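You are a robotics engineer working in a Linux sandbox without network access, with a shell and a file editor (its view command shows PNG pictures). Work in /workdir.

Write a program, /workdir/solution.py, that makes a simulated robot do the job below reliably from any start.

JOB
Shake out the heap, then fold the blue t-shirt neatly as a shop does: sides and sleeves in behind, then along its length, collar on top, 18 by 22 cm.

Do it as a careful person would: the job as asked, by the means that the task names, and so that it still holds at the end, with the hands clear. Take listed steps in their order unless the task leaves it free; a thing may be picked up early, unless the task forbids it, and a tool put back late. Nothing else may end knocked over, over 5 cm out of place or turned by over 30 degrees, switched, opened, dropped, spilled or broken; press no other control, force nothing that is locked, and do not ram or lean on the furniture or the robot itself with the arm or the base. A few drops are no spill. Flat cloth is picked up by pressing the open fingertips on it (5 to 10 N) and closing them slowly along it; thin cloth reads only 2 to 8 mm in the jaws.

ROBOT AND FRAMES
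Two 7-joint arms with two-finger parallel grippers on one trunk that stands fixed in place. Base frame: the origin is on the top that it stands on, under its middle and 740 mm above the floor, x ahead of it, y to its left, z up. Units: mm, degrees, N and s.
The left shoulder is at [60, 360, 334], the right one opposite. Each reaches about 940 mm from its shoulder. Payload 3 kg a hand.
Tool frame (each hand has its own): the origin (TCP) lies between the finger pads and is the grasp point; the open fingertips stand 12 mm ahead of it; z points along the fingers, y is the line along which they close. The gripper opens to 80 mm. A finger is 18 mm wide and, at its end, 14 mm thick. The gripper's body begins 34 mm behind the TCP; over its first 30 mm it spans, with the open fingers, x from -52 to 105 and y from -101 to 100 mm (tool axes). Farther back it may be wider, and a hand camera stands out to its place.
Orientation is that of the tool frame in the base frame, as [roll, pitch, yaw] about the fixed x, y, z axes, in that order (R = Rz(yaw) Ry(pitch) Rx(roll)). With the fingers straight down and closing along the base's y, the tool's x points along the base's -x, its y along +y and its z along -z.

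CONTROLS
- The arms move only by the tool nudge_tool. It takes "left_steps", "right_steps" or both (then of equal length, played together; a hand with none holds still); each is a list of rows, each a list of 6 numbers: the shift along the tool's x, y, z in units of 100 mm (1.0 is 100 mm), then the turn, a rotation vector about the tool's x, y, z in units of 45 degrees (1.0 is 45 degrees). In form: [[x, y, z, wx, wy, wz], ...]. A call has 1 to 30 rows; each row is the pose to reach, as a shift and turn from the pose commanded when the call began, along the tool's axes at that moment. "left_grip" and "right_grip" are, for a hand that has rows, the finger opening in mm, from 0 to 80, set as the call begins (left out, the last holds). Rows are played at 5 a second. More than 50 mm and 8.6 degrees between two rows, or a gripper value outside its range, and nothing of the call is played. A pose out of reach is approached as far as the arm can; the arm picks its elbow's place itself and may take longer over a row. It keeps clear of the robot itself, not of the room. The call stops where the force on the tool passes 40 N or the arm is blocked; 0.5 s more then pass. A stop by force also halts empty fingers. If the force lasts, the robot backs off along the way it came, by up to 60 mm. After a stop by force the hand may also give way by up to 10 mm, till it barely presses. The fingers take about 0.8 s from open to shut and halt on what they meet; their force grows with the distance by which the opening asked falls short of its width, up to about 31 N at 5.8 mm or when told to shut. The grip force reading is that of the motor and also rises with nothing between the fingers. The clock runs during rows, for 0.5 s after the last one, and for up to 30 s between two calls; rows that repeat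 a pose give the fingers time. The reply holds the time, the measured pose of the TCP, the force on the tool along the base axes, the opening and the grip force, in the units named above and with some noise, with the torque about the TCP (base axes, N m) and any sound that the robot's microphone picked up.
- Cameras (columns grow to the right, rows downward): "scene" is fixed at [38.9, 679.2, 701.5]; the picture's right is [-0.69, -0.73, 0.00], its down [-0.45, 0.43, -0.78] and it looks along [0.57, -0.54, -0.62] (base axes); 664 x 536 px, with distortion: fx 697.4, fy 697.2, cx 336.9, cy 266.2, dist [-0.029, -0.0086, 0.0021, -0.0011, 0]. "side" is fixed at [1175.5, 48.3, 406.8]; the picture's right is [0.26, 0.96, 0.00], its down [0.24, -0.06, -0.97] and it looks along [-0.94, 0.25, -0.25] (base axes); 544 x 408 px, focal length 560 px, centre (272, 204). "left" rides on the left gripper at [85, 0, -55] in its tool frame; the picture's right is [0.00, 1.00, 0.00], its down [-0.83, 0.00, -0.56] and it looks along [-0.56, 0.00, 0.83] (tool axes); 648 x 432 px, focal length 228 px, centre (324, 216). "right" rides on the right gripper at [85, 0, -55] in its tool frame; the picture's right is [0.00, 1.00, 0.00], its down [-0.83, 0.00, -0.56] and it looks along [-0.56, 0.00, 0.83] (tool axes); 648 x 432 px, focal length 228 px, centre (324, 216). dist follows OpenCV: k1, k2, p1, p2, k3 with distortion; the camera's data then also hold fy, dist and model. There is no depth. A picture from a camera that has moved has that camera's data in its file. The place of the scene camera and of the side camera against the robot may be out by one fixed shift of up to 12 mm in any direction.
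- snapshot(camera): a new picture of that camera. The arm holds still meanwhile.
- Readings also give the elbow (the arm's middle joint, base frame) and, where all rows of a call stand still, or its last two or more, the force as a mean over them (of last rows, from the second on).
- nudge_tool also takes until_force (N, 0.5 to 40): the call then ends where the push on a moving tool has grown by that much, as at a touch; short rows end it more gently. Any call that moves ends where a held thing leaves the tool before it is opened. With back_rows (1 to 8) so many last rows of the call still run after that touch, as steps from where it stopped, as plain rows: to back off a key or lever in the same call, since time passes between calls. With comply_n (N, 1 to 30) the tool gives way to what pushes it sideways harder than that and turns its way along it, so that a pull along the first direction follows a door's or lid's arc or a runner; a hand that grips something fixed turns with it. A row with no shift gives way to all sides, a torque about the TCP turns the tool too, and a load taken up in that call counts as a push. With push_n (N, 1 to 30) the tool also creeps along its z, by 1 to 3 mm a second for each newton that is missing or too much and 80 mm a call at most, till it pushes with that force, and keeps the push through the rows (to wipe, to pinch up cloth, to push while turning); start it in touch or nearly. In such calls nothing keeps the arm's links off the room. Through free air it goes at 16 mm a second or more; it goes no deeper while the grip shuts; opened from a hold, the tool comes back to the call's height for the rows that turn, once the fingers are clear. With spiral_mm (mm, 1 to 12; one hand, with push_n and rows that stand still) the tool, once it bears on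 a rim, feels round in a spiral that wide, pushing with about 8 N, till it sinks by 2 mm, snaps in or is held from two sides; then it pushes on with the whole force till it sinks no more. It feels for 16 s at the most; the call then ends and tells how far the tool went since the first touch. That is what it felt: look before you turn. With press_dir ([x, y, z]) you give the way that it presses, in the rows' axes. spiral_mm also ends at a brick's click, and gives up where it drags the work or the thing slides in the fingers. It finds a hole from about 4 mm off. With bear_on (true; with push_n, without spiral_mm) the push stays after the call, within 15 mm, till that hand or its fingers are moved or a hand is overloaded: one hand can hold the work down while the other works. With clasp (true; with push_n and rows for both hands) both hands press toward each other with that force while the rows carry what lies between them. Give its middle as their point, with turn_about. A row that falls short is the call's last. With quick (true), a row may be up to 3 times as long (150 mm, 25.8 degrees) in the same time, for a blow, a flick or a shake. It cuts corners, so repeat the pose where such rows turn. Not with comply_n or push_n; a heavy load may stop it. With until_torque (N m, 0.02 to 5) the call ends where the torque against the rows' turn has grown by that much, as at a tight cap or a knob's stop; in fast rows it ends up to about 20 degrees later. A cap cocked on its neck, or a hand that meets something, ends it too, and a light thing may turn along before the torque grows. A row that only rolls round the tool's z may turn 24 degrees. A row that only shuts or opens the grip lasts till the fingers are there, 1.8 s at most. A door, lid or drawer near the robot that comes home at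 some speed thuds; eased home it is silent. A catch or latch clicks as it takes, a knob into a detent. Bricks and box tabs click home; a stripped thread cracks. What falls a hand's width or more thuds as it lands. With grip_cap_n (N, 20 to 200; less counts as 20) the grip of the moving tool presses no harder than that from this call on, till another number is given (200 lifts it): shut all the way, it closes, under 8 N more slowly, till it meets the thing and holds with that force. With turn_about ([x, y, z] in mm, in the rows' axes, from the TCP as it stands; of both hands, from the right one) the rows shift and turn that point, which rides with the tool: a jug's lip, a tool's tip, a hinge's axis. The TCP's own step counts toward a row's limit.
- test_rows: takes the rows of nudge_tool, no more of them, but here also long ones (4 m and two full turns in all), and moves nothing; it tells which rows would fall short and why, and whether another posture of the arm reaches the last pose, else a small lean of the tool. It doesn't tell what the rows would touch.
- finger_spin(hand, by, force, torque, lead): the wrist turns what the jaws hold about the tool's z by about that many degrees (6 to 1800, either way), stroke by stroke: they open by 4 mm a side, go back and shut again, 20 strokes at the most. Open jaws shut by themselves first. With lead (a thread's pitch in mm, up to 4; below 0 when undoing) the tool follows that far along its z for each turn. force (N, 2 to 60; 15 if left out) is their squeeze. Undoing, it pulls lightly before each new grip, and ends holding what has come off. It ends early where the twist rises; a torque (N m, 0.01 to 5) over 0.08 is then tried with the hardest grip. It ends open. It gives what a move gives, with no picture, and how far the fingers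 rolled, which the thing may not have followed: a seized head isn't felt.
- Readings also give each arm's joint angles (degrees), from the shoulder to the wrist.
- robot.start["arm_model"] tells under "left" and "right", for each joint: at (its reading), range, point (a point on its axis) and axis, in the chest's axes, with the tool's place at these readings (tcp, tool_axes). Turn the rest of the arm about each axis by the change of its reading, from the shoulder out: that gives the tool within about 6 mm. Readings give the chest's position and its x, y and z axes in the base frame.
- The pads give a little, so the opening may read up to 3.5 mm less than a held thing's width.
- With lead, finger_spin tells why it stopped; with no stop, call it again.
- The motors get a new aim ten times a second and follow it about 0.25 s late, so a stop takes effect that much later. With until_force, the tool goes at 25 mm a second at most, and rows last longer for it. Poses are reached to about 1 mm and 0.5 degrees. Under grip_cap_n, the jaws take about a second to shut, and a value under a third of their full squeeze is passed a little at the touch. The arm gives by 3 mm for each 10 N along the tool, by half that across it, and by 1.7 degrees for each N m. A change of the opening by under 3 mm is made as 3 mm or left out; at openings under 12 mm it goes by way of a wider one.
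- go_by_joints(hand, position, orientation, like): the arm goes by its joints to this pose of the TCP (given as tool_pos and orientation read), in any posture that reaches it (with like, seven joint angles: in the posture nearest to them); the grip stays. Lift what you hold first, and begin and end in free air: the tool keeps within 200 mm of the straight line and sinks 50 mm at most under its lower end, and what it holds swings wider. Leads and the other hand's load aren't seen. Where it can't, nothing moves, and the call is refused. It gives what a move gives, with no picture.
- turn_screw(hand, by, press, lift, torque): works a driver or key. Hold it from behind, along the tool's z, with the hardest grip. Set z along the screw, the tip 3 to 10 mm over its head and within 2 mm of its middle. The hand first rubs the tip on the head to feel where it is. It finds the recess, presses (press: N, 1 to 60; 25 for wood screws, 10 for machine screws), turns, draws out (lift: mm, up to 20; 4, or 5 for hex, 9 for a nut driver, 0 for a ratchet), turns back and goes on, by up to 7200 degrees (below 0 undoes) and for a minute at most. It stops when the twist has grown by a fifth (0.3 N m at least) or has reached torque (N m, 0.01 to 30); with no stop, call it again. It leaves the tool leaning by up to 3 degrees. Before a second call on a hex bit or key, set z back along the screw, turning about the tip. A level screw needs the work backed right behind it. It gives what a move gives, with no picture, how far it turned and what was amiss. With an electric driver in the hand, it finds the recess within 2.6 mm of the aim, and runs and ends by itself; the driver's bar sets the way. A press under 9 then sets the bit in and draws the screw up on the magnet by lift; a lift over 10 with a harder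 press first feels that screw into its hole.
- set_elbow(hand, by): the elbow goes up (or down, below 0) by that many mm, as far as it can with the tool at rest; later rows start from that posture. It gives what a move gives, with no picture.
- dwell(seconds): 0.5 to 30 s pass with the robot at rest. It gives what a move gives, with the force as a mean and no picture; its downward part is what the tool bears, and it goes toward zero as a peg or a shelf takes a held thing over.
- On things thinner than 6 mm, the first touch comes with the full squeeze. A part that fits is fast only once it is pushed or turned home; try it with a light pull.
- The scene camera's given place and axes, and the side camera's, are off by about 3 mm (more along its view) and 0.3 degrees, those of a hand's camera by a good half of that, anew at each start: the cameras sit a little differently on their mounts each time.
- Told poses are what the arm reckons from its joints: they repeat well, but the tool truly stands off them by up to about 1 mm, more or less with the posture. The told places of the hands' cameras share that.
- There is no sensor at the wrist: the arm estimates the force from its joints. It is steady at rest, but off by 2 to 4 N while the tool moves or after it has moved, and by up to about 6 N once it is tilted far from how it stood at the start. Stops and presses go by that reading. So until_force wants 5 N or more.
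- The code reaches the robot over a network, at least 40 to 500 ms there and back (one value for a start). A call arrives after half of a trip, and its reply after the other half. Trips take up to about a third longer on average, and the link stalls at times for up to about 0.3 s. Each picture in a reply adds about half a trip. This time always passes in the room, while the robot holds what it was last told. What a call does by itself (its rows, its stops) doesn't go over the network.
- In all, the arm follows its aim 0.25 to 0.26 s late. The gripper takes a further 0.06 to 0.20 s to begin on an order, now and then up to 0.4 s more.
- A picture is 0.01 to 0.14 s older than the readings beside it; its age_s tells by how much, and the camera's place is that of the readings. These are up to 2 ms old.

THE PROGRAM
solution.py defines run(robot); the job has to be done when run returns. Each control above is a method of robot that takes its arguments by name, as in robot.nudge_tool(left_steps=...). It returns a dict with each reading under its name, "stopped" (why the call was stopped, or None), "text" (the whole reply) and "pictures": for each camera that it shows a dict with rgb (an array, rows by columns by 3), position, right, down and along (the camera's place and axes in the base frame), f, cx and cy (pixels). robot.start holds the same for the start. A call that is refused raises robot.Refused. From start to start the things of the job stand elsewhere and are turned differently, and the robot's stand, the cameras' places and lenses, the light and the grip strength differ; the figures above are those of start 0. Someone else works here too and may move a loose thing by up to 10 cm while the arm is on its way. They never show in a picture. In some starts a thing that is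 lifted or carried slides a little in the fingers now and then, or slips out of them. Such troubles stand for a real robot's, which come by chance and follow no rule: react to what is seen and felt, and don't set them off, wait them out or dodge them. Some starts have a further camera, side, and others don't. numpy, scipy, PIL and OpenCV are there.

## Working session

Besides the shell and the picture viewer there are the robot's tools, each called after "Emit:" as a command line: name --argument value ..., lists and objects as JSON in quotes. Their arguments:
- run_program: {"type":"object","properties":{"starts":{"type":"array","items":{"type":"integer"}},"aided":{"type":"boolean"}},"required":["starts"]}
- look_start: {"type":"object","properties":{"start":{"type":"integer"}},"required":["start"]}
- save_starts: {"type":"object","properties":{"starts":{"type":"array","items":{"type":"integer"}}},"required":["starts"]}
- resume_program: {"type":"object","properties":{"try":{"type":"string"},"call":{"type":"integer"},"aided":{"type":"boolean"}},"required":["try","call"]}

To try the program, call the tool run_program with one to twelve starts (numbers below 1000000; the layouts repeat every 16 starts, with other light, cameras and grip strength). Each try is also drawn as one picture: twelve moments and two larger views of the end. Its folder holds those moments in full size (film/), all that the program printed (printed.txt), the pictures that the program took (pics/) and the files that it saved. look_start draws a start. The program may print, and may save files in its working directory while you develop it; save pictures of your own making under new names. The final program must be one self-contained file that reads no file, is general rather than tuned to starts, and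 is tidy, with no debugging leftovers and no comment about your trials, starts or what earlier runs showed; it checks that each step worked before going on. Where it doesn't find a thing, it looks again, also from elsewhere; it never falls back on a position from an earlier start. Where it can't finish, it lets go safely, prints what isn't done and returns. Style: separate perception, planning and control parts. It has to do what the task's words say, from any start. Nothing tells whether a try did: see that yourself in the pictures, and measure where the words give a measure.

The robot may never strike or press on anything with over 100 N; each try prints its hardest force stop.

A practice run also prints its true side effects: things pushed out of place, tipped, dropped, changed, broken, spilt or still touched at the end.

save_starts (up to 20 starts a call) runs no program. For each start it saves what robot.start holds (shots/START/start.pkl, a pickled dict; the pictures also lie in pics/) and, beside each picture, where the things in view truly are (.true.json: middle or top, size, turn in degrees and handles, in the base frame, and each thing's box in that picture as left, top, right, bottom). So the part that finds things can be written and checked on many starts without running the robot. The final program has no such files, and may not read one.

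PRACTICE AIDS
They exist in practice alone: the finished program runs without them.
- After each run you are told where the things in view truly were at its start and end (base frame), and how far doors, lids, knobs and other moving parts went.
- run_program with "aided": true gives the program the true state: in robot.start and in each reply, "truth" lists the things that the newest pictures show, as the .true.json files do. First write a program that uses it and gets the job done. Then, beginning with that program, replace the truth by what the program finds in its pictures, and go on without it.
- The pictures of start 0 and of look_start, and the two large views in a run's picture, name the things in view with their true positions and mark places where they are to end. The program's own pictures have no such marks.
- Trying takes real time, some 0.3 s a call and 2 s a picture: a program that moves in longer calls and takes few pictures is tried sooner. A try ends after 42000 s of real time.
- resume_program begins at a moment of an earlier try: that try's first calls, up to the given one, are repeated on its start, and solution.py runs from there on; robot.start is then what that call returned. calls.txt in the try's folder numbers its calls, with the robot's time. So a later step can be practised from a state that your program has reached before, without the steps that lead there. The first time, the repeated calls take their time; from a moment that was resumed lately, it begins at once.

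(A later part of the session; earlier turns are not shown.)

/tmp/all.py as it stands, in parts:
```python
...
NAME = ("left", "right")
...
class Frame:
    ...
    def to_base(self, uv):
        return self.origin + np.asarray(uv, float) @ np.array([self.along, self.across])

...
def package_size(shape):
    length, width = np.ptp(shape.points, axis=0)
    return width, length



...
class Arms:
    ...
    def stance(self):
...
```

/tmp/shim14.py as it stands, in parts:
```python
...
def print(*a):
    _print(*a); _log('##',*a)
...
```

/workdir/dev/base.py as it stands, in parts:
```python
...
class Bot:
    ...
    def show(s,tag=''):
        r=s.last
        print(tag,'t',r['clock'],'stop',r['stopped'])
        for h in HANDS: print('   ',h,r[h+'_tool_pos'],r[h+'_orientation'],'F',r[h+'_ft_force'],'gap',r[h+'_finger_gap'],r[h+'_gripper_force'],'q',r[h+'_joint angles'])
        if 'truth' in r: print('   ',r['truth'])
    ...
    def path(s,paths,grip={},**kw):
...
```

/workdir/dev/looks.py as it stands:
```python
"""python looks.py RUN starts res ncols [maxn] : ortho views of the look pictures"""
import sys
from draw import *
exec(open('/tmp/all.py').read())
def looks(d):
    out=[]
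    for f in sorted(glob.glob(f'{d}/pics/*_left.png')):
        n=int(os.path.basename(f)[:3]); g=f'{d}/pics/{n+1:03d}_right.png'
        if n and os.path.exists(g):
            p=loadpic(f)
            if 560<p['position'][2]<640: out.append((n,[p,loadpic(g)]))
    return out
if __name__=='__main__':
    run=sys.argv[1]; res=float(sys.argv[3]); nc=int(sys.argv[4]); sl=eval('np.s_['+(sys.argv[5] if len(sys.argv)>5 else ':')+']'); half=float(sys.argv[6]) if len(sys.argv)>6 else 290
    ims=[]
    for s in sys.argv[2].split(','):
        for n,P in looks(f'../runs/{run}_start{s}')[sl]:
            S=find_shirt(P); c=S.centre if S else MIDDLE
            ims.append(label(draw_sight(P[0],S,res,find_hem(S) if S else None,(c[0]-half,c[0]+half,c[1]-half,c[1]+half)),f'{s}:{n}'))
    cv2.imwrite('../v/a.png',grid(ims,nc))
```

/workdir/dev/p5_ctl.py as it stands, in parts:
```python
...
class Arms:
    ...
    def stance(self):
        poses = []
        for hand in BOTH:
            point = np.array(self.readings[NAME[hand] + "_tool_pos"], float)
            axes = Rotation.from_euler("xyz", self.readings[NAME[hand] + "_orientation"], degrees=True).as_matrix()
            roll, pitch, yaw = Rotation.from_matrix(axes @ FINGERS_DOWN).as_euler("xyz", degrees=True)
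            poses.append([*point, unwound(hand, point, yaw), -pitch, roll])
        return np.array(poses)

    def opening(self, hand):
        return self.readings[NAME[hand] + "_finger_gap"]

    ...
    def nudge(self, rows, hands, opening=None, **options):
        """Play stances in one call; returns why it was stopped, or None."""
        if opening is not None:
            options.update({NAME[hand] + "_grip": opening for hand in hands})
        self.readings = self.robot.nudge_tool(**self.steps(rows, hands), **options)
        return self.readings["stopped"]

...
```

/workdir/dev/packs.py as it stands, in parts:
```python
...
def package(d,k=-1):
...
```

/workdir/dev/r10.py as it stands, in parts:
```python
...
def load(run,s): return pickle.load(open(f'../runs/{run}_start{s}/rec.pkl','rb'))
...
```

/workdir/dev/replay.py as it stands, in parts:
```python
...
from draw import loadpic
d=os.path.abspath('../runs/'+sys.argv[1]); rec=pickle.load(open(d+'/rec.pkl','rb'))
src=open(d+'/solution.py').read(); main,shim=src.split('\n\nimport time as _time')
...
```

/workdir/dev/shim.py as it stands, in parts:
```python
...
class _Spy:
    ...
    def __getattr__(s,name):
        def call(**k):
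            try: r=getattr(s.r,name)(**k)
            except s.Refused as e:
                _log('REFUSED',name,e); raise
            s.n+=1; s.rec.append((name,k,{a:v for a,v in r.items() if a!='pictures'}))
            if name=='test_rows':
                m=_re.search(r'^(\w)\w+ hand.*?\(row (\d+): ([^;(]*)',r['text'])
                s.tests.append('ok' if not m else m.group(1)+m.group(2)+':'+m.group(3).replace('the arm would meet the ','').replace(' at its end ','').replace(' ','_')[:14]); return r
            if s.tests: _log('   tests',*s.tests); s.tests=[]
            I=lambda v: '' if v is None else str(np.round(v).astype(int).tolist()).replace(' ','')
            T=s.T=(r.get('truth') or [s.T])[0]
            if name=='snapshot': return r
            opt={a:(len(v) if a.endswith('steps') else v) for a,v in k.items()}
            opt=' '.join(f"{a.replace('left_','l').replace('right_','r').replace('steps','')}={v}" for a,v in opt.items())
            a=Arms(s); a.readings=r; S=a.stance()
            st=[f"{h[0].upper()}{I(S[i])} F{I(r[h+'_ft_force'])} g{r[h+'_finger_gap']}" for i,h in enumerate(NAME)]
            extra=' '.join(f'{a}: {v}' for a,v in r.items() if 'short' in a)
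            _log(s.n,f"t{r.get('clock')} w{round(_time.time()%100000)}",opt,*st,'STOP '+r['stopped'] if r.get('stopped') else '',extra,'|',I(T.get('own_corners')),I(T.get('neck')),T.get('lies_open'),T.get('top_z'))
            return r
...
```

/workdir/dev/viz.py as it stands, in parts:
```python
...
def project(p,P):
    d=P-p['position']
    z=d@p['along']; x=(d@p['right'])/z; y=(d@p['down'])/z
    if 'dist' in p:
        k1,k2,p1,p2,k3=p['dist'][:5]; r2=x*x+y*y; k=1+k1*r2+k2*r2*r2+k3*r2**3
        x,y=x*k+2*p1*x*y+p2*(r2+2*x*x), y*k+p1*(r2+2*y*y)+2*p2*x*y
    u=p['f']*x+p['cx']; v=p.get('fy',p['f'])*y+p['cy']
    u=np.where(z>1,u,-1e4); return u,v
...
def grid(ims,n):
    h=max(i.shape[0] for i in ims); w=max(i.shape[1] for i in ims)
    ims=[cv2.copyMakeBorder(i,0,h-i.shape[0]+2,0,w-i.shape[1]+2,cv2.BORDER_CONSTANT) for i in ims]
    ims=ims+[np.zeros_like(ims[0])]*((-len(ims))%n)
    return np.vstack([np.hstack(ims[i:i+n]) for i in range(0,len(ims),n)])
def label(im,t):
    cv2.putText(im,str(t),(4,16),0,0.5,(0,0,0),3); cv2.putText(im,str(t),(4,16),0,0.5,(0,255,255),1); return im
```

```bash
cd /workdir/dev; cat packs.py; python packs.py 014_start96 014_start99 014_start102 014_start104 014_start106 014_start109 014_start98 014_start101 014_start103 014_start105 014_start108 014_start111; ls ../runs/014_start96 ../runs/014_start96/film; ls ../runs/014_start96/pics | tail
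```

```text
"""python packs.py dir... : final package in its own axes, with the truth's size"""
import sys
from looks import *
def package(d,k=-1):
    L=looks(d); P=L[k][1]; S=find_shirt(P,15)
    (cx,cy),(w,h),a=cv2.minAreaRect(S.outline.astype('f4'))
    best=None
    for i in range(4):
        sh=Shape(S,direction(a+90.0*i))
        k=sh.striped(np.arange(sh.length-70,sh.length-15,3),np.arange(-55,56,3))-sh.striped(np.arange(10,60,3),np.arange(-55,56,3))
        if best is None or k>best[0]: best=(k,sh)
    return P,best[1]
def truth(d):
    try:
        T=eval(open(d+'/log.txt').read().split('END ')[-1]); c=np.array(T['corners'])[:,:2]
        return '%dx%d z%d'%(*sorted([norm(c[0]-c[1]),norm(c[1]-c[2])]),T['top_z'])
    except Exception: return ''
if __name__=='__main__':
    ims=[]; res=0.8
    for a in sys.argv[1:]:
        if a=='-s': continue
        d='../runs/'+a; P,sh=package(d)
        U,V=np.meshgrid(np.arange(-35,265,res),np.arange(-150,150,res),indexing='ij')
        q=sh.frame.to_base(np.stack([U,V],-1)); u,v=project(P[0],np.dstack([q,np.full(U.shape,22.)]))
        im=cv2.remap(P[0]['rgb'],u.astype('f4'),v.astype('f4'),cv2.INTER_CUBIC)[:,:,::-1].copy()
        if '-s' in sys.argv:
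            m=sample(sh.sight.stripes,q); im[m]=im[m]*0.7+np.array([0,0,70])
            cv2.polylines(im,[np.round(np.stack([(sh.points[:,1]+150)/res,(sh.points[:,0]+35)/res],-1)).astype(np.int32)],True,(0,255,0),1)
        ims.append(label(im,a+' %dx%d '%package_size(sh)+truth(d))); print(a,package_faults(sh),truth(d))
    cv2.imwrite('../v/a.png',grid(ims,4))
014_start96 [] 185x213 z37
014_start99 [] 170x198 z37
014_start102 [] 178x193 z37
014_start104 [] 169x188 z38
014_start106 [] 164x197 z36
014_start109 [] 169x216 z37
014_start98 [] 174x214 z38
014_start101 [] 194x204 z39
014_start103 [] 158x201 z36
014_start105 [] 187x202 z44
014_start108 [] 185x198 z38
014_start111 [] 186x212 z38
../runs/014_start96:
calls.txt
film
film.png
log.txt
pics
printed.txt
rec.pkl
solution.py

../runs/014_start96/film:
00_0s.png
01_19s.png
02_35s.png
03_48s.png
04_67s.png
05_88s.png
06_98s.png
07_117s.png
08_133s.png
09_149s.png
10_179s.png
11_190s.png
135_right.json
135_right.png
147_left.json
147_left.png
148_right.json
148_right.png
159_left.json
159_left.png
160_right.json
160_right.png
```

View /workdir/v/a.png

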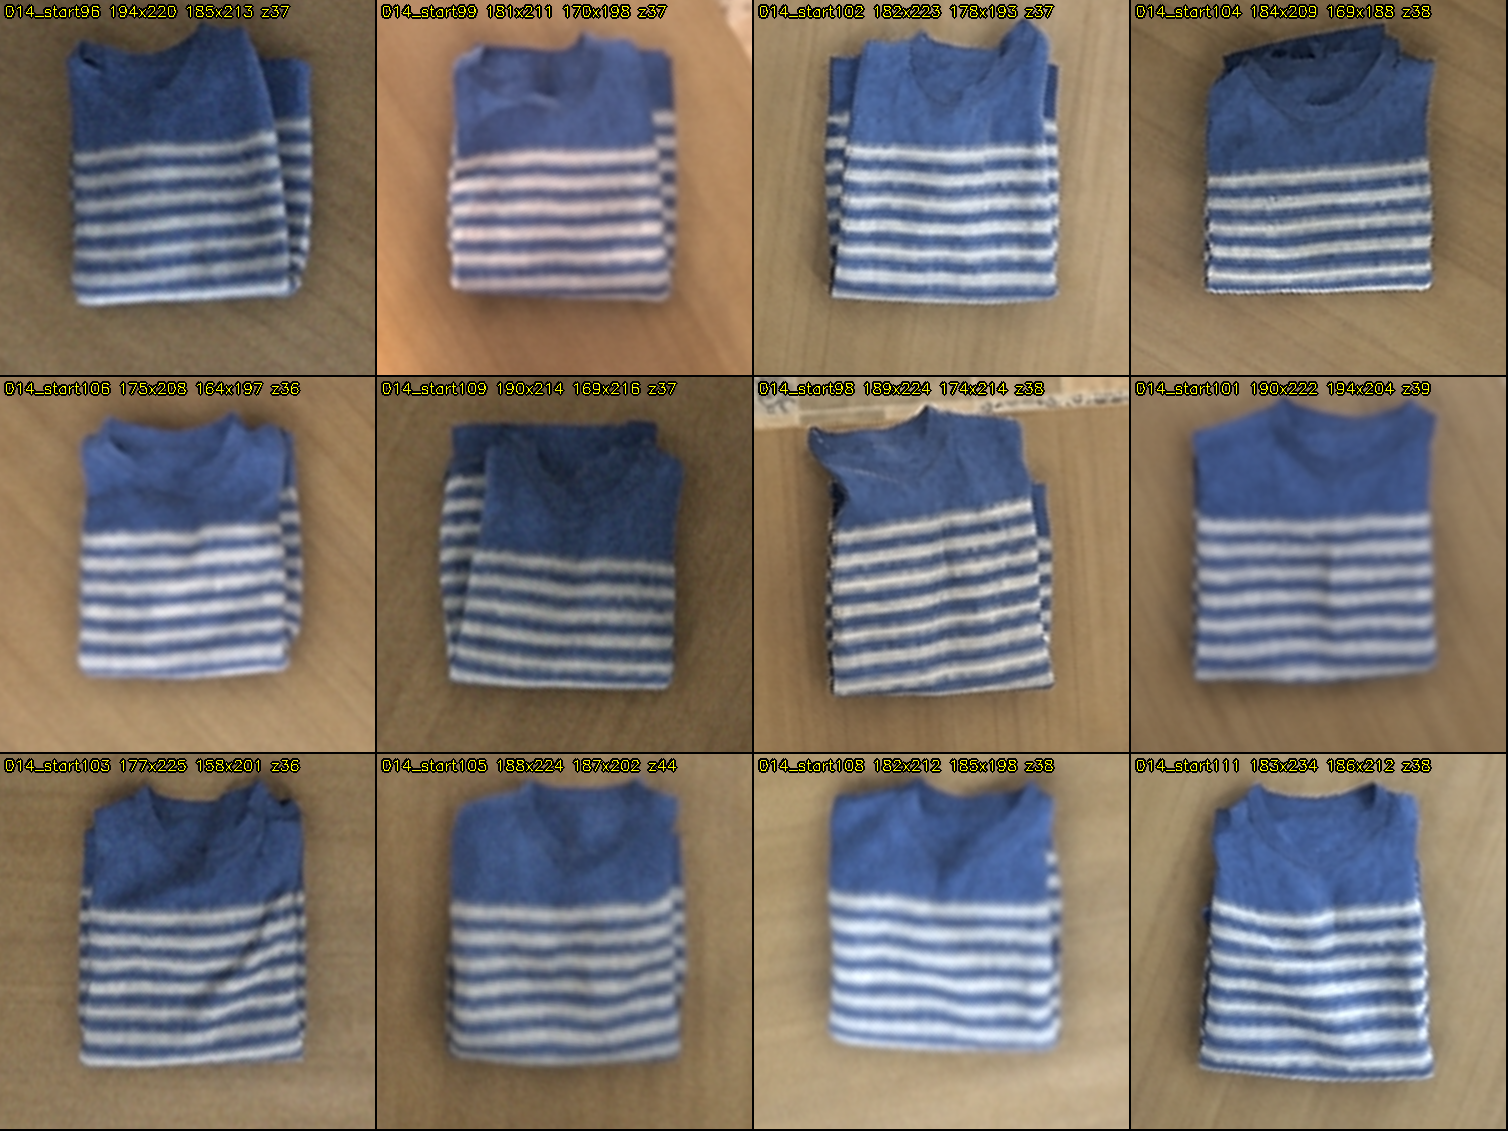

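```bash
cd /workdir/dev; for s in 96 99 103 104; do tail -1 ../runs/014_start$s/log.txt | cut -c1-700; done; cat > /tmp/ba.py <<'E'
import sys; sys.path.insert(0,'/workdir/dev')
from packs import *
ims=[]; res=1.0
for a in sys.argv[1:]:
  for k in (-2,-1):
    d='../runs/'+a; P,sh=package(d,k)
    U,V=np.meshgrid(np.arange(-20,250,res),np.arange(-125,125,res),indexing='ij')
    q=sh.frame.to_base(np.stack([U,V],-1)); u,v=project(P[0],np.dstack([q,np.full(U.shape,22.)]))
    im=cv2.remap(P[0]['rgb'],u.astype('f4'),v.astype('f4'),cv2.INTER_CUBIC)[:,:,::-1].copy()
    ims.append(label(im,a[9:]+(' before' if k==-2 else ' after')+' %dx%d '%package_size(sh)))
cv2.imwrite('../v/a.png',grid(ims,6))
E
python /tmp/ba.py 014_start96 014_start99 014_start102 014_start104 014_start109 014_start98 014_start101 014_start103 014_start105 014_start108 014_start111
```

```text
END {'name': 'blue t-shirt', 'centre': [319.0, -96.0, 14.0], 'corners': [[183.0, -63.0, 4.0], [272.0, -226.0, 15.0], [450.0, -108.0, 9.0], [342.0, 31.0, 18.0]], 'top_z': 37.0, 'own_corners': [[266.0, -179.0, 10.0], [212.0, -111.0, 10.0], [331.0, -107.0, 30.0], [371.0, -109.0, 16.0]], 'lies_open': 0.28, 'neck': [249.0, -179.0, 2.0]}
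END {'name': 'blue t-shirt', 'centre': [476.0, 197.0, 14.0], 'corners': [[360.0, 161.0, 21.0], [505.0, 71.0, 18.0], [605.0, 242.0, 8.0], [472.0, 325.0, 2.0]], 'top_z': 37.0, 'own_corners': [[493.0, 292.0, 18.0], [556.0, 267.0, 8.0], [497.0, 179.0, 10.0], [447.0, 173.0, 5.0]], 'lies_open': 0.26, 'neck': [509.0, 287.0, 27.0]}
END {'name': 'blue t-shirt', 'centre': [312.0, 180.0, 13.0], 'corners': [[285.0, 313.0, 7.0], [181.0, 193.0, 21.0], [316.0, 44.0, 19.0], [445.0, 173.0, 15.0]], 'top_z': 36.0, 'own_corners': [[223.0, 205.0, 9.0], [266.0, 241.0, 15.0], [327.0, 225.0, 11.0], [296.0, 181.0, 5.0]], 'lies_open': 0.27, 'neck': [238.0, 261.0, 2.0]}
END {'name': 'blue t-shirt', 'centre': [514.0, 97.0, 15.0], 'corners': [[642.0, 60.0, 19.0], [561.0, 209.0, 8.0], [391.0, 128.0, 4.0], [481.0, -26.0, 19.0]], 'top_z': 38.0, 'own_corners': [[579.0, 169.0, 12.0], [614.0, 140.0, 10.0], [543.0, 42.0, 9.0], [472.0, 120.0, 15.0]], 'lies_open': 0.26, 'neck': [597.0, 143.0, 18.0]}
```

View /workdir/v/a.png

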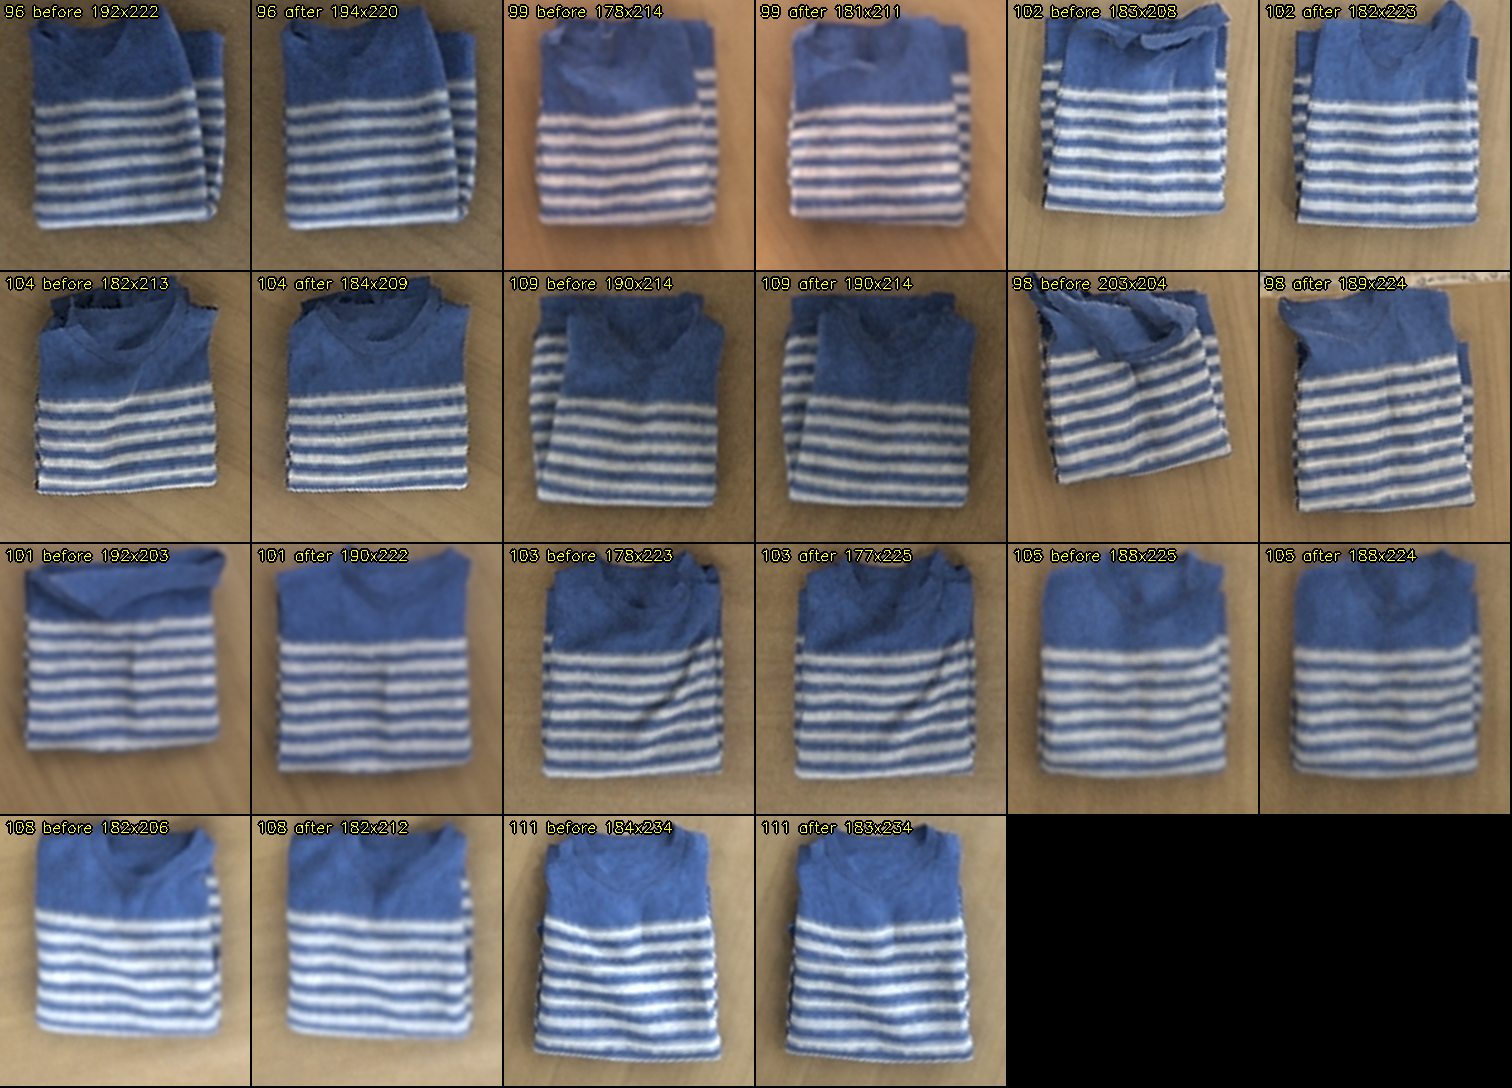

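```bash
cd /workdir/runs; awk '/Folding the collar end over/{f=1} f' 014_start98/log.txt | cut -c1-230 | head -40; echo; awk '/Smoothing/{f=1} f' 014_start106/log.txt | cut -c1-230 | head -20
```

```text
## Folding the collar end over
   tests r9:joint_1 r9:joint_1 r9:joint_1 r9:joint_1 l3:other_arm l2:other_arm r9:joint_1 l3:other_arm r9:joint_1,_2 r8:joint_1,_2 r8:joint_1 r9:joint_1 r8:joint_1 ok ok
102 t151.2 w77461 l=12 r=12 lgrip=40 rgrip=40 L[172,51,151,-48,12,18] F[0,2,1] g39.6 R[262,-50,150,-49,-24,0] F[-1,0,1] g39.6   | [[498,310,17],[528,257,13],[302,60,12],[266,86,30]] [197,8,2] 0.5 43.0
105 t154.4 w77487 l=5 r=5 lgrip=40 rgrip=40 L[173,50,27,-34,12,0] F[-2,0,1] g39.6 R[262,-49,27,-48,-24,0] F[0,-1,-1] g39.6   | [[498,310,17],[528,257,13],[302,60,12],[266,86,30]] [197,8,2] 0.5 43.0
106 t155.9 w77533 l=4 r=4 push_n=8.0 L[174,50,19,-34,12,0] F[0,-2,2] g39.6 R[259,-46,19,-48,-24,0] F[1,2,5] g39.6   | [[498,310,17],[528,257,13],[301,60,12],[265,86,30]] [197,7,2] 0.5 43.0
107 t158.1 w77593 l=1 r=1 push_n=8.0 lgrip=0 rgrip=0 L[175,49,17,-34,12,-1] F[-2,1,6] g2.0 R[259,-46,18,-48,-24,0] F[0,0,9] g2.0   | [[491,299,16],[521,246,13],[292,50,12],[257,77,30]] [190,1,3] 0.5 43.0
108 t160.9 w77673 l=22 r=22 L[191,86,104,-48,-2,15] F[2,-3,2] g2.0 R[305,-26,103,-49,-28,0] F[-2,2,0] g2.0   | [[491,298,16],[521,245,13],[294,51,25],[273,98,48]] [220,44,88] 0.45 100.0
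109 t161.8 w77702 l=18 r=18 L[191,86,104,-48,-2,15] F[2,-3,2] g2.0 R[315,-19,105,-49,-30,0] F[-3,2,-2] g2.0   | [[491,298,16],[521,245,13],[294,52,25],[273,99,47]] [223,45,89] 0.44 100.0
110 t162.8 w77730 l=18 r=18 L[191,86,104,-48,-2,15] F[2,-3,2] g2.0 R[319,-16,105,-49,-31,0] F[-5,0,0] g2.0   | [[491,298,16],[521,245,13],[294,53,25],[273,100,47]] [224,46,89] 0.44 100.0
111 t163.9 w77760 l=18 r=18 L[191,86,104,-48,-2,15] F[2,-3,2] g2.0 R[321,-14,106,-48,-32,0] F[-4,2,0] g2.0   | [[491,298,16],[521,245,13],[294,53,25],[274,101,47]] [225,47,90] 0.43 101.0
112 t164.9 w77790 l=18 r=18 L[191,86,104,-48,-2,15] F[2,-3,2] g2.0 R[323,-14,107,-49,-32,0] F[-4,1,-1] g2.0   | [[491,298,16],[521,245,13],[295,53,25],[275,101,46]] [226,47,90] 0.43 102.0
113 t165.9 w77821 l=18 r=18 L[191,86,104,-48,-2,15] F[2,-3,2] g2.0 R[324,-13,106,-48,-32,0] F[-2,2,0] g2.0   | [[491,298,16],[521,245,13],[295,53,25],[275,102,46]] [226,47,90] 0.43 102.0
## Setback: an arm fell short of its aim
   tests ok
115 t167.3 w77863 l=2 r=2 L[191,86,60,-48,-2,15] F[0,-3,0] g2.0 R[324,-13,59,-48,-32,0] F[-2,2,2] g2.0   | [[491,298,16],[521,245,13],[292,51,11],[264,99,29]] [227,47,45] 0.44 60.0
116 t168.7 w77899 l=1 r=1 lgrip=32 rgrip=32 L[190,86,60,-48,-2,15] F[0,-2,0] g32.0 R[324,-13,60,-48,-32,0] F[-1,1,2] g32.0   | [[491,298,16],[521,245,13],[290,51,13],[257,94,29]] [187,36,16] 0.48 51.0
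   tests ok
118 t170.8 w77940 l=3 r=3 L[190,86,150,-48,-2,15] F[2,-3,2] g32.0 R[324,-14,150,-48,-32,0] F[1,1,0] g32.0   | [[491,298,16],[521,245,13],[290,51,13],[256,93,29]] [183,26,2] 0.5 41.0
   tests ok
120 t175.2 w77951 l=13 r=13 L[492,357,521,0,-18,0] F[2,-3,2] g32.0 R[493,58,520,0,-18,0] F[0,-1,1] g32.0   | [[491,298,16],[521,245,13],[290,51,13],[256,93,29]] [183,26,2] 0.5 41.0
121 t177.5 w77956 hand=left by=149.33221394887153 L[493,357,521,0,-18,0] F[0,-1,2] g32.0 R[493,57,520,0,-18,0] F[2,0,0] g32.0   | [[491,298,16],[521,245,13],[290,51,13],[256,93,29]] [183,26,2] 0.5 41.0
122 t178.9 w77959 hand=right by=12.172385374291366 L[493,357,521,0,-18,0] F[0,-1,2] g32.0 R[492,57,520,0,-18,0] F[1,1,0] g32.0   | [[491,298,16],[521,245,13],[290,51,13],[256,93,29]] [183,26,2] 0.5 41.0
   tests ok
126 t182.3 w77969 l=3 r=3 L[414,287,520,0,-18,0] F[0,-1,0] g32.0 R[416,-14,521,0,-18,0] F[0,1,1] g32.0   | [[491,298,16],[521,245,13],[290,51,13],[256,93,29]] [183,26,2] 0.5 41.0
127 t183.7 w77972 hand=left by=12.8951050599768 L[414,287,520,0,-18,0] F[0,-2,0] g32.0 R[415,-14,520,0,-18,0] F[1,1,2] g32.0   | [[491,298,16],[521,245,13],[290,51,13],[256,93,29]] [183,26,2] 0.5 41.0
## Folding the collar end over
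   tests r9:joint_1 r9:joint_1 r9:joint_1 r9:joint_1 l2:other_arm r9:joint_1 r9:joint_1,_2 r9:joint_1 r9:joint_1,_2 r8:joint_1 r8:joint_1 r9:joint_1 ok ok
144 t194.1 w78039 l=22 r=22 lgrip=40 rgrip=40 L[171,60,150,-49,0,18] F[-1,0,1] g40.3 R[255,-41,150,-49,-36,0] F[2,1,-2] g39.9   | [[491,298,16],[521,245,13],[290,51,13],[256,93,29]] [183,26,2] 0.5 41.0
147 t197.3 w78061 l=6 r=6 lgrip=40 rgrip=40 L[170,60,27,-34,12,0] F[2,1,-1] g40.3 R[256,-39,27,-49,-24,0] F[-2,1,2] g39.9   | [[491,298,16],[521,245,13],[290,51,13],[256,93,29]] [183,26,2] 0.5 41.0
148 t198.8 w78101 l=4 r=4 push_n=8.0 L[172,58,18,-34,12,0] F[0,0,2] g40.3 R[254,-37,21,-49,-24,0] F[0,-1,2] g39.9   | [[491,298,16],[521,245,13],[290,51,13],[256,93,29]] [183,25,2] 0.5 41.0
149 t201.2 w78166 l=1 r=1 push_n=8.0 lgrip=0 rgrip=0 L[172,58,17,-34,12,0] F[2,1,8] g3.3 R[254,-36,19,-49,-24,0] F[-1,1,7] g2.6   | [[486,294,16],[515,240,13],[284,46,13],[248,86,29]] [186,31,2] 0.48 41.0
150 t206.4 w78334 l=21 r=21 L[428,304,39,-49,0,0] F[4,-6,2] g3.0 R[540,174,41,-49,-20,18] F[-4,6,0] g2.6   | [[483,295,15],[516,240,7],[506,228,7],[394,232,19]] [448,272,22] 0.23 44.0
151 t208.1 w78413 l=1 r=1 lgrip=16 rgrip=16 L[427,305,38,-49,0,-1] F[0,0,2] g16.2 R[540,174,41,-49,-21,17] F[-2,0,-1] g16.5   | [[484,296,15],[515,242,8],[499,232,11],[393,231,17]] [436,277,28] 0.23 74.0
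152 t210.2 w78480 l=7 r=7 lgrip=32 rgrip=32 L[489,358,43,-49,0,0] F[-1,0,-1] g32.0 R[605,221,41,-50,-20,18] F[-2,1,0] g32.3   | [[485,295,13],[515,242,8],[499,232,11],[393,232,17]] [462,305,37] 0.24 74.0
153 t212.9 w78514 l=5 r=5 L[459,294,150,-49,0,0] F[3,-2,0] g32.0 R[576,156,149,-49,-24,0] F[0,2,2] g32.3   | [[485,295,13],[515,242,8],[499,232,11],[393,232,17]] [461,305,38] 0.24 74.0
   tests ok
155 t216.0 w78523 l=10 r=10 L[481,342,520,0,-18,0] F[2,-1,-1] g32.0 R[480,43,520,0,-18,0] F[0,1,1] g32.3   | [[485,295,13],[515,242,8],[499,232,11],[393,232,17]] [461,305,38] 0.24 74.0
156 t217.4 w78527 hand=left by=10.197940895958709 L[482,342,520,0,-18,0] F[1,-2,0] g32.0 R[480,43,520,0,-18,0] F[-1,2,1] g32.3   | [[485,295,13],[515,242,8],[499,232,11],[393,232,17]] [461,305,38] 0.24 74.0
## The folded shirt measures 212 by 203 mm
## Smoothing the collar

## Smoothing the collar
   tests ok ok
160 t245.6 w79275 l=18 r=18 lgrip=70 rgrip=70 L[333,-164,150,-139,0,0] F[-1,2,2] g70.3 R[351,-430,430,0,0,0] F[0,0,0] g70.0   | [[267,-262,20],[225,-225,19],[284,-129,15],[331,-159,5]] [252,-253,22] 0.25 47.0
161 t246.8 w79279 l=3 L[332,-163,60,-139,0,0] F[-2,0,1] g70.3 R[351,-430,430,0,0,0] F[0,0,0] g70.0   | [[267,-262,20],[225,-225,19],[284,-129,15],[331,-159,5]] [252,-253,22] 0.25 47.0
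162 t250.5 w79327 l=15 L[235,-248,34,-139,0,0] F[0,1,2] g70.3 R[351,-430,430,0,0,0] F[0,0,0] g70.0   | [[264,-263,13],[221,-227,14],[283,-129,15],[330,-160,5]] [244,-257,16] 0.25 37.0
163 t251.3 w79341 l=3 L[236,-248,34,-139,0,0] F[0,1,2] g70.3 R[351,-430,430,0,0,0] F[0,0,0] g70.0   | [[264,-263,13],[221,-227,14],[283,-129,15],[330,-160,5]] [244,-257,16] 0.25 36.0
164 t252.1 w79351 l=3 L[236,-248,34,-139,0,0] F[0,1,2] g70.3 R[351,-430,430,0,0,0] F[0,0,0] g70.0   | [[264,-263,13],[221,-227,14],[283,-129,15],[330,-160,5]] [244,-257,16] 0.25 36.0
165 t252.9 w79365 l=3 L[236,-248,34,-139,0,0] F[0,1,2] g70.3 R[351,-430,430,0,0,0] F[0,0,0] g70.0   | [[264,-263,13],[221,-227,14],[283,-129,15],[330,-160,5]] [244,-257,16] 0.25 36.0
166 t253.7 w79376 l=3 L[236,-248,34,-139,0,0] F[0,1,2] g70.3 R[351,-430,430,0,0,0] F[0,0,0] g70.0   | [[264,-263,13],[221,-227,14],[283,-129,15],[330,-160,5]] [244,-257,16] 0.25 36.0
167 t254.5 w79391 l=3 L[236,-248,34,-139,0,0] F[0,1,2] g70.3 R[351,-430,430,0,0,0] F[0,0,0] g70.0   | [[264,-263,13],[221,-227,14],[283,-129,15],[330,-160,5]] [244,-257,16] 0.25 36.0
   tests l1:other_arm ok
170 t256.8 w79418 l=4 r=4 L[268,-154,150,-139,0,0] F[-1,0,0] g70.3 R[383,-336,431,0,0,0] F[0,0,-1] g70.0   | [[264,-263,13],[222,-227,16],[283,-129,15],[330,-160,5]] [244,-256,16] 0.26 36.0
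## Not right yet: an arm fell short of its aim
## The shirt is not folded as asked: an arm fell short of its aim
END {'name': 'blue t-shirt', 'centre': [310.0, -176.0, 15.0], 'corners': [[180.0, -189.0, 8.0], [298.0, -304.0, 21.0], [439.0, -165.0, 22.0], [319.0, -55.0, 30.0]], 'top_z': 36.0, 'own_corners': [[264.0, -263.0, 13.0], [222.0, -22
```

```bash
cd /workdir/runs; for s in 96 102 101 105 106 108; do echo == $s; grep -B3 -A3 "STOP.*force on the tool" 014_start$s/log.txt | cut -c1-250 | sed 's/(the readings.*one//'; done
```

```text
== 96
64 t95.4 w76732 l=5 r=5 lgrip=40 rgrip=40 L[356,201,27,40,0,0] F[0,0,-1] g40.5 R[172,-41,27,40,-12,0] F[1,-2,1] g40.1   | [[352,-264,9],[149,-41,10],[350,194,10],[566,-66,1]] [568,117,2] 0.93 30.0
65 t96.8 w76780 l=4 r=4 push_n=8.0 L[356,201,17,40,0,0] F[1,0,1] g40.5 R[169,-43,17,40,-12,0] F[1,-2,1] g40.1   | [[352,-264,9],[149,-42,10],[351,193,8],[566,-66,1]] [568,117,2] 0.93 30.0
66 t98.4 w76845 l=1 r=1 push_n=8.0 lgrip=0 rgrip=0 L[357,200,16,40,0,0] F[0,0,4] g3.4 R[169,-42,17,40,-12,0] F[2,0,2] g3.4   | [[337,-256,9],[159,-51,14],[346,191,7],[558,-66,1]] [560,119,2] 0.91 30.0
67 t99.1 w76874 l=15 r=15 L[357,201,16,40,0,0] F[0,0,2] g3.4 R[170,-42,16,40,-12,0] F[0,-2,14] g3.4 STOP stopped in row 1 (right hand): the force on the tool passed its limit at 48 N (the readings are from after the stop); the commanded pose is now t
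## Setback: stopped in row 1 (right hand): the force on the tool passed its limit at 48 N 
68 t104.7 w77010 l=1 r=1 lgrip=32 rgrip=32 L[357,201,17,40,0,0] F[0,0,0] g32.3 R[169,-42,16,40,-12,0] F[0,0,6] g32.3   | [[337,-256,10],[151,-46,11],[349,188,5],[558,-66,1]] [560,119,2] 0.91 30.0
   tests ok
== 102
14 t30.8 w74974 l=5 r=5 lgrip=40 rgrip=40 L[340,108,27,-132,0,0] F[-1,-1,0] g40.1 R[293,-102,27,80,0,0] F[1,-3,0] g40.1   | [[368,-47,1],[309,-4,1],[338,109,1],[294,-90,1]] [261,78,5] 0.2 111.0
15 t32.4 w75024 l=4 r=4 push_n=8.0 L[340,108,18,-132,0,0] F[-2,-1,1] g40.1 R[294,-103,17,80,0,0] F[2,-1,1] g40.1   | [[368,-47,1],[309,-4,1],[339,108,1],[294,-90,1]] [261,78,5] 0.2 111.0
16 t34.3 w75127 l=1 r=1 push_n=8.0 lgrip=0 rgrip=0 L[340,108,15,-132,0,0] F[-3,1,6] g3.1 R[294,-103,15,80,0,0] F[-1,-2,0] g2.7   | [[368,-47,1],[309,-4,1],[341,108,0],[293,-93,1]] [261,78,5] 0.2 110.0
17 t35.2 w75183 l=14 r=14 L[340,108,15,-132,0,0] F[-2,0,2] g3.1 R[294,-102,14,80,0,0] F[0,-1,2] g2.7 STOP stopped in row 1 (right hand): the force on the tool passed its limit at 48 N (the readings are from after the stop); the commanded pose is now 
## Setback: stopped in row 1 (right hand): the force on the tool passed its limit at 48 N 
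18 t36.7 w75250 l=1 r=1 lgrip=32 rgrip=32 L[341,108,15,-132,0,0] F[-2,0,2] g32.0 R[295,-102,14,80,0,0] F[2,-2,4] g31.3   | [[368,-47,1],[309,-4,1],[344,104,1],[278,-92,0]] [261,78,5] 0.2 110.0
   tests ok
--
27 t51.1 w75367 l=17 r=17 lgrip=40 rgrip=40 L[342,105,150,-133,0,0] F[-2,1,1] g40.1 R[290,-99,150,76,0,0] F[0,-1,-1] g39.4   | [[368,-47,1],[309,-4,1],[344,106,1],[282,-92,1]] [261,78,5] 0.2 110.0
30 t54.1 w75394 l=5 r=5 lgrip=40 rgrip=40 L[343,105,27,-132,0,0] F[-2,1,0] g40.1 R[291,-99,27,76,0,0] F[0,-2,0] g39.4   | [[368,-47,1],[309,-4,1],[344,106,1],[282,-92,1]] [261,78,5] 0.2 111.0
31 t55.8 w75442 l=4 r=4 push_n=8.0 L[342,105,17,-132,0,0] F[-3,1,2] g40.1 R[292,-99,20,76,0,0] F[3,0,0] g39.4   | [[368,-47,1],[309,-4,1],[344,106,1],[282,-92,1]] [261,78,5] 0.2 110.0
32 t59.2 w75563 l=1 r=1 push_n=8.0 lgrip=0 rgrip=0 L[343,105,15,-132,0,0] F[-3,1,3] g4.1 R[291,-99,15,76,0,0] F[0,-1,6] g0.0 STOP stopped in row 1 (right hand): the force on the tool passed its limit at 46 N (the readings are from after the stop); th
33 t60.7 w75627 r=3 rgrip=40 L[342,105,15,-132,0,0] F[-3,0,2] g4.1 R[293,-93,26,76,0,0] F[1,-2,0] g40.1   | [[368,-47,1],[309,-3,1],[344,105,1],[281,-92,1]] [261,78,5] 0.2 109.0
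34 t62.4 w75696 r=4 push_n=8.0 L[342,105,15,-132,0,0] F[-2,0,2] g4.1 R[293,-92,17,76,0,0] F[-1,-3,2] g39.8   | [[368,-47,1],[309,-3,1],[344,105,1],[282,-93,1]] [261,78,5] 0.2 106.0
35 t64.8 w75827 r=1 push_n=8.0 rgrip=0 L[342,105,15,-132,0,0] F[-3,0,2] g4.1 R[294,-92,16,76,0,0] F[1,-3,6] g4.1   | [[367,-48,1],[309,-3,1],[344,105,1],[292,-95,1]] [261,78,5] 0.19 105.0
36 t68.5 w76049 l=14 r=14 L[382,178,449,-135,0,0] F[-3,1,-1] g4.1 R[234,27,448,45,0,0] F[1,-2,-1] g3.7   | [[197,83,176],[381,150,155],[383,179,435],[231,25,432]] [279,157,289] 0.18 453.0
37 t74.6 w76428 l=7 r=7 until_force=5.5 L[466,262,450,-135,0,0] F[-4,-1,0] g4.1 R[148,-56,449,45,0,0] F[2,2,-1] g3.4 STOP stopped in row 7 (left hand): the force on the tool changed by as much as was asked; the commanded pose now lies on the row's li
38 t75.7 w76506 l=1 r=1 L[458,253,450,-135,0,0] F[-1,1,1] g4.1 R[157,-48,450,45,0,0] F[1,-3,-1] g3.4   | [[194,-25,166],[398,188,166],[459,254,436],[154,-50,434]] [298,92,333] 0.13 452.0
39 t78.2 w76667 l=8 r=8 quick=True L[458,253,381,-135,0,0] F[-2,0,2] g4.1 R[156,-48,380,45,0,0] F[1,0,0] g3.4   | [[186,-32,93],[403,183,90],[459,253,367],[153,-50,364]] [298,90,262] 0.13 381.0
40 t81.9 w76907 l=14 r=14 L[653,60,27,-135,0,0] F[-5,1,1] g4.1 R[350,-242,27,45,-24,0] F[0,2,2] g3.4   | [[193,-55,2],[413,166,12],[655,59,14],[343,-249,13]] [423,-30,6] 0.61 32.0
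== 101
71 t101.3 w76610 l=20 r=20 lgrip=40 rgrip=40 L[364,122,150,-25,-24,0] F[1,2,0] g40.3 R[250,-126,150,155,12,18] F[1,1,-1] g40.1   | [[237,-129,4],[357,134,2],[611,119,7],[442,-264,25]] [428,-33,6] 0.64 40.0
74 t105.0 w76644 l=5 r=5 lgrip=40 rgrip=40 L[363,120,27,-25,-24,0] F[0,1,0] g40.3 R[250,-126,27,155,12,0] F[-1,2,0] g40.1   | [[237,-129,4],[357,134,2],[611,119,7],[442,-264,25]] [428,-33,6] 0.64 40.0
75 t106.7 w76678 l=4 r=4 push_n=8.0 L[359,122,17,-25,-24,0] F[1,1,4] g40.3 R[248,-125,16,155,12,0] F[1,2,1] g40.1   | [[237,-130,3],[355,136,2],[611,119,7],[442,-264,25]] [428,-33,6] 0.64 41.0
76 t108.6 w76757 l=1 r=1 push_n=8.0 lgrip=0 rgrip=0 L[358,121,17,-25,-24,0] F[0,-1,1] g3.6 R[249,-124,16,155,12,0] F[0,1,0] g2.9 STOP stopped in row 1 (right hand): the force on the tool passed its limit at 72 N (the readings are from after the stop)
77 t115.0 w76973 l=20 r=20 L[448,-252,559,-114,12,18] F[-1,2,-1] g3.4 R[201,-143,559,66,12,0] F[2,0,-2] g2.9   | [[205,-132,551],[452,-259,544],[472,-292,233],[159,-129,267]] [336,-248,173] 0.19 569.0
78 t116.0 w77001 l=1 r=1 L[450,-252,559,-113,12,18] F[-2,2,-2] g3.4 R[198,-142,560,66,12,0] F[3,-1,-2] g2.9   | [[202,-131,551],[454,-259,544],[478,-268,233],[149,-137,268]] [339,-237,173] 0.18 569.0
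79 t118.9 w77065 l=8 r=8 quick=True L[450,-252,491,-113,12,18] F[-2,1,-1] g3.4 R[198,-142,490,67,12,0] F[2,-1,-1] g2.9   | [[202,-131,481],[454,-259,476],[465,-259,159],[162,-125,184]] [333,-235,95] 0.15 501.0
== 105
11 t29.6 w75027 l=16 r=16 lgrip=40 rgrip=40 L[247,107,150,-89,-12,0] F[0,0,0] g40.0 R[361,-77,151,124,0,0] F[0,1,-1] g40.0   | [[378,14,1],[306,5,1],[249,107,1],[355,-68,1]] [215,30,5] 0.21 111.0
14 t31.7 w75063 l=5 r=5 lgrip=40 rgrip=40 L[247,107,28,-89,-12,0] F[0,2,2] g40.0 R[360,-78,27,123,0,0] F[-1,0,0] g40.0   | [[378,14,1],[306,5,1],[249,106,1],[355,-68,1]] [215,30,5] 0.21 110.0
15 t33.1 w75118 l=4 r=4 push_n=8.0 L[247,108,23,-89,-12,0] F[0,-2,1] g40.0 R[360,-78,15,123,0,0] F[-1,1,0] g40.0   | [[378,14,1],[306,5,1],[250,107,1],[354,-68,1]] [215,30,5] 0.21 110.0
16 t36.4 w75270 l=1 r=1 push_n=8.0 lgrip=0 rgrip=0 L[247,109,18,-89,-12,0] F[0,-1,2] g3.0 R[360,-78,14,123,0,0] F[0,2,5] g4.1 STOP stopped in row 1 (right hand): the force on the tool passed its limit at 46 N (the readings are from after the stop); t
17 t39.8 w75385 l=14 r=14 L[241,109,449,-90,0,0] F[-3,-2,-1] g3.0 R[241,-110,449,90,0,0] F[0,1,0] g3.7   | [[195,-85,128],[237,32,150],[223,111,426],[241,-97,447]] [141,31,272] 0.19 453.0
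18 t45.3 w75538 l=7 r=7 until_force=5.5 L[241,230,450,-90,0,0] F[0,-2,1] g3.0 R[241,-229,450,90,0,0] F[0,0,-1] g3.7   | [[244,-136,140],[253,159,150],[236,236,417],[241,-216,449]] [226,0,324] 0.16 454.0
19 t47.5 w75603 l=8 r=8 quick=True L[240,230,380,-90,0,0] F[-1,1,-1] g3.0 R[241,-230,381,90,0,0] F[1,2,0] g3.7   | [[244,-146,65],[251,158,70],[232,237,345],[240,-217,379]] [232,-3,250] 0.17 385.0
== 106
43 t75.4 w76102 l=10 r=10 lgrip=40 rgrip=40 L[352,254,150,-64,-12,0] F[-1,-1,1] g39.9 R[415,-192,150,74,0,0] F[0,0,-1] g39.5   | [[414,-197,2],[219,30,7],[341,260,5],[669,-71,15]] [440,29,6] 0.67 31.0
46 t77.9 w76134 l=5 r=5 lgrip=40 rgrip=40 L[351,254,26,-65,-12,0] F[-1,0,0] g39.9 R[416,-191,27,74,0,0] F[0,0,-1] g39.5   | [[408,-194,2],[219,30,7],[341,260,5],[669,-71,15]] [440,29,6] 0.67 31.0
47 t79.3 w76170 l=4 r=4 push_n=8.0 L[351,256,16,-65,-12,0] F[-1,0,0] g39.9 R[416,-192,15,74,0,0] F[-1,0,-1] g39.5   | [[407,-193,2],[219,30,7],[341,260,5],[669,-71,15]] [440,29,6] 0.67 31.0
48 t81.4 w76255 l=1 r=1 push_n=8.0 lgrip=0 rgrip=0 L[350,257,14,-65,-12,0] F[-1,-1,2] g3.1 R[417,-192,14,74,0,0] F[0,-1,0] g4.5 STOP stopped in row 1 (left hand): the force on the tool passed its limit at 62 N (the readings are from after the stop); 
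49 t85.0 w76464 l=14 r=14 L[632,149,450,-113,0,0] F[-1,0,-1] g3.1 R[453,-265,450,67,0,0] F[-1,0,-2] g4.5   | [[453,-265,437],[510,-77,226],[634,155,439],[527,-177,159]] [603,-45,319] 0.2 460.0
50 t86.1 w76516 l=1 r=1 L[635,153,450,-114,0,0] F[-1,0,0] g3.1 R[452,-268,450,66,0,0] F[0,0,-2] g4.5   | [[451,-268,437],[504,-73,232],[638,159,439],[513,-168,160]] [601,-49,326] 0.19 460.0
51 t88.2 w76614 l=8 r=8 quick=True L[635,153,381,-114,0,0] F[-1,0,1] g3.1 R[452,-268,380,66,0,0] F[0,1,-1] g4.5   | [[450,-268,367],[508,-76,159],[637,159,370],[516,-173,86]] [615,-30,230] 0.18 391.0
== 108
29 t66.7 w75894 l=12 r=12 lgrip=40 rgrip=40 L[386,261,149,-90,0,0] F[1,1,2] g39.5 R[211,-155,150,34,-24,0] F[0,1,0] g39.9   | [[497,-181,7],[608,90,3],[398,262,1],[222,-160,6]] [397,8,3] 0.68 30.0
32 t70.0 w75917 l=5 r=5 lgrip=40 rgrip=40 L[386,261,27,-89,0,0] F[1,0,2] g39.5 R[213,-157,27,34,-24,0] F[-3,0,1] g39.9   | [[497,-181,7],[608,90,3],[398,262,1],[222,-160,6]] [397,8,3] 0.68 30.0
33 t71.8 w75954 l=4 r=4 push_n=8.0 L[386,260,20,-89,0,0] F[1,3,0] g39.5 R[210,-159,18,34,-24,0] F[-3,2,1] g39.9   | [[497,-181,7],[608,90,3],[398,262,1],[222,-160,6]] [397,8,3] 0.68 30.0
34 t74.3 w76024 l=1 r=1 push_n=8.0 lgrip=0 rgrip=0 L[386,260,16,-89,0,0] F[1,1,4] g3.8 R[209,-160,17,34,-24,0] F[-2,0,2] g2.4 STOP stopped in row 1 (right hand): the force on the tool passed its limit at 53 N (the readings are from after the stop); t
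35 t78.1 w76125 l=14 r=14 L[467,263,450,-135,0,0] F[1,2,0] g3.8 R[148,-58,448,45,0,0] F[0,2,0] g2.4   | [[213,-10,134],[442,207,145],[468,264,432],[152,-44,423]] [317,95,323] 0.19 452.0
36 t79.2 w76153 l=1 r=1 L[470,265,450,-135,0,0] F[0,2,1] g3.8 R[144,-60,450,45,0,0] F[-2,2,0] g2.4   | [[214,-12,138],[441,207,148],[471,266,433],[149,-46,424]] [316,97,328] 0.19 452.0
37 t81.7 w76219 l=8 r=8 quick=True L[470,265,380,-135,0,0] F[0,1,1] g3.8 R[144,-60,380,45,0,0] F[0,3,0] g2.4   | [[214,-13,65],[437,211,75],[471,266,363],[148,-45,353]] [313,100,257] 0.19 382.0
```

```bash
cd /workdir/dev; cat > spikes.py <<'E'
import sys,glob,pickle,re; sys.path.insert(0,'/tmp'); from all import *
rows=[]
for d in sorted(sum([glob.glob(f'../runs/{r}_*') for r in sys.argv[1:]],[])):
    try: R=[x for x in pickle.load(open(d+'/rec.pkl','rb')) if x[0]=='nudge_tool']
    except Exception: continue
    for i,(n,k,r) in enumerate(R):
        if k.get('push_n') and 0 in (k.get('left_grip'),k.get('right_grip')):
            for h in NAME:
                if k.get(h+'_grip')!=0: continue
                sp=0
                for j in (i,i+1):
                    m=re.search(r'row 1 \('+h+r' hand\): the force on the tool passed its limit at (\d+)',R[j][2]['stopped'] or '')
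                    if m: sp=int(m.group(1))*(1 if j==i else -1)
                a=Arms.__new__(Arms); a.readings=r; S=a.stance()[NAME.index(h)]
                p=R[i-1][2]
                rows.append((sp,p[h+'_tool_pos'][2],S[2],S[4],r[h+'_finger_gap'],p[h+'_ft_force'][2],r[h+'_ft_force'][2],r['clock']-p['clock'],k['push_n'],r[h+'_gripper_force'],h=='right'))
A=np.array(rows,float); np.set_printoptions(precision=1,suppress=True,linewidth=200)
print(len(A),(A[:,0]!=0).sum()); print('spike z0 z1 tilt gap F0 F1 dt push gripF right'); print(A[A[:,0]!=0]); print(np.percentile(A[A[:,0]==0],[10,50,90],axis=0))
for lo,hi in ((0,15),(15,16),(16,17),(17,18),(18,20),(20,40)):
    m=(A[:,2]>=lo)&(A[:,2]<hi); print(lo,hi,m.sum(),(A[m,0]!=0).sum(),'missed',(A[m,4]<1).sum())
E
python spikes.py 010 013 014
```

```text
274 12
spike z0 z1 tilt gap F0 F1 dt push gripF right
[[ 54.   16.1  14.7   0.7   3.8   0.1   0.9   2.5   8.    5.6   1. ]
 [ 58.   17.9  17.6 -23.8   2.5  -0.4   0.4   2.    8.   33.3   1. ]
 [ 47.   19.1  16.7 -23.9   2.4   1.2   4.6   2.6   8.   44.5   0. ]
 [ 47.   16.1  15.8  11.6   2.8   2.2   7.1   2.2   8.   35.2   1. ]
 [ 50.   14.4  13.8   0.1   4.    2.1   6.2   3.5   8.    6.    1. ]
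 [ 72.   16.1  16.4  11.6   2.9   1.1   0.3   1.9   8.   30.8   1. ]
 [-48.   16.7  15.   -0.    2.7   0.9  -0.1   1.9   8.   27.3   1. ]
 [ 46.   20.1  14.8  -0.    0.    0.4   5.5   3.4   8.   20.5   1. ]
 [ 46.   15.4  13.5  -0.1   4.1  -0.1   5.    3.3   8.    7.4   1. ]
 [ 62.   16.4  14.2 -12.    3.1   0.1   1.5   2.1   8.   36.8   0. ]
 [ 53.   17.9  17.4 -24.    2.4   1.2   2.4   2.5   8.   39.9   1. ]
 [-48.   16.8  16.8 -12.    3.4   1.4   2.2   1.6   8.   26.    1. ]]
[[  0.   15.2  14.5 -23.8   2.    0.3   4.    1.6   8.    9.2   0. ]
 [  0.   18.   16.3   0.1   3.2   1.8   7.7   2.4   8.   28.9   0. ]
 [  0.   22.3  18.6  12.    4.2   4.2   8.9   5.7   8.   40.2   1. ]]
0 15 59 5 missed 2
15 16 53 2 missed 2
16 17 63 3 missed 3
17 18 52 2 missed 0
18 20 38 0 missed 1
20 40 9 0 missed 3
```

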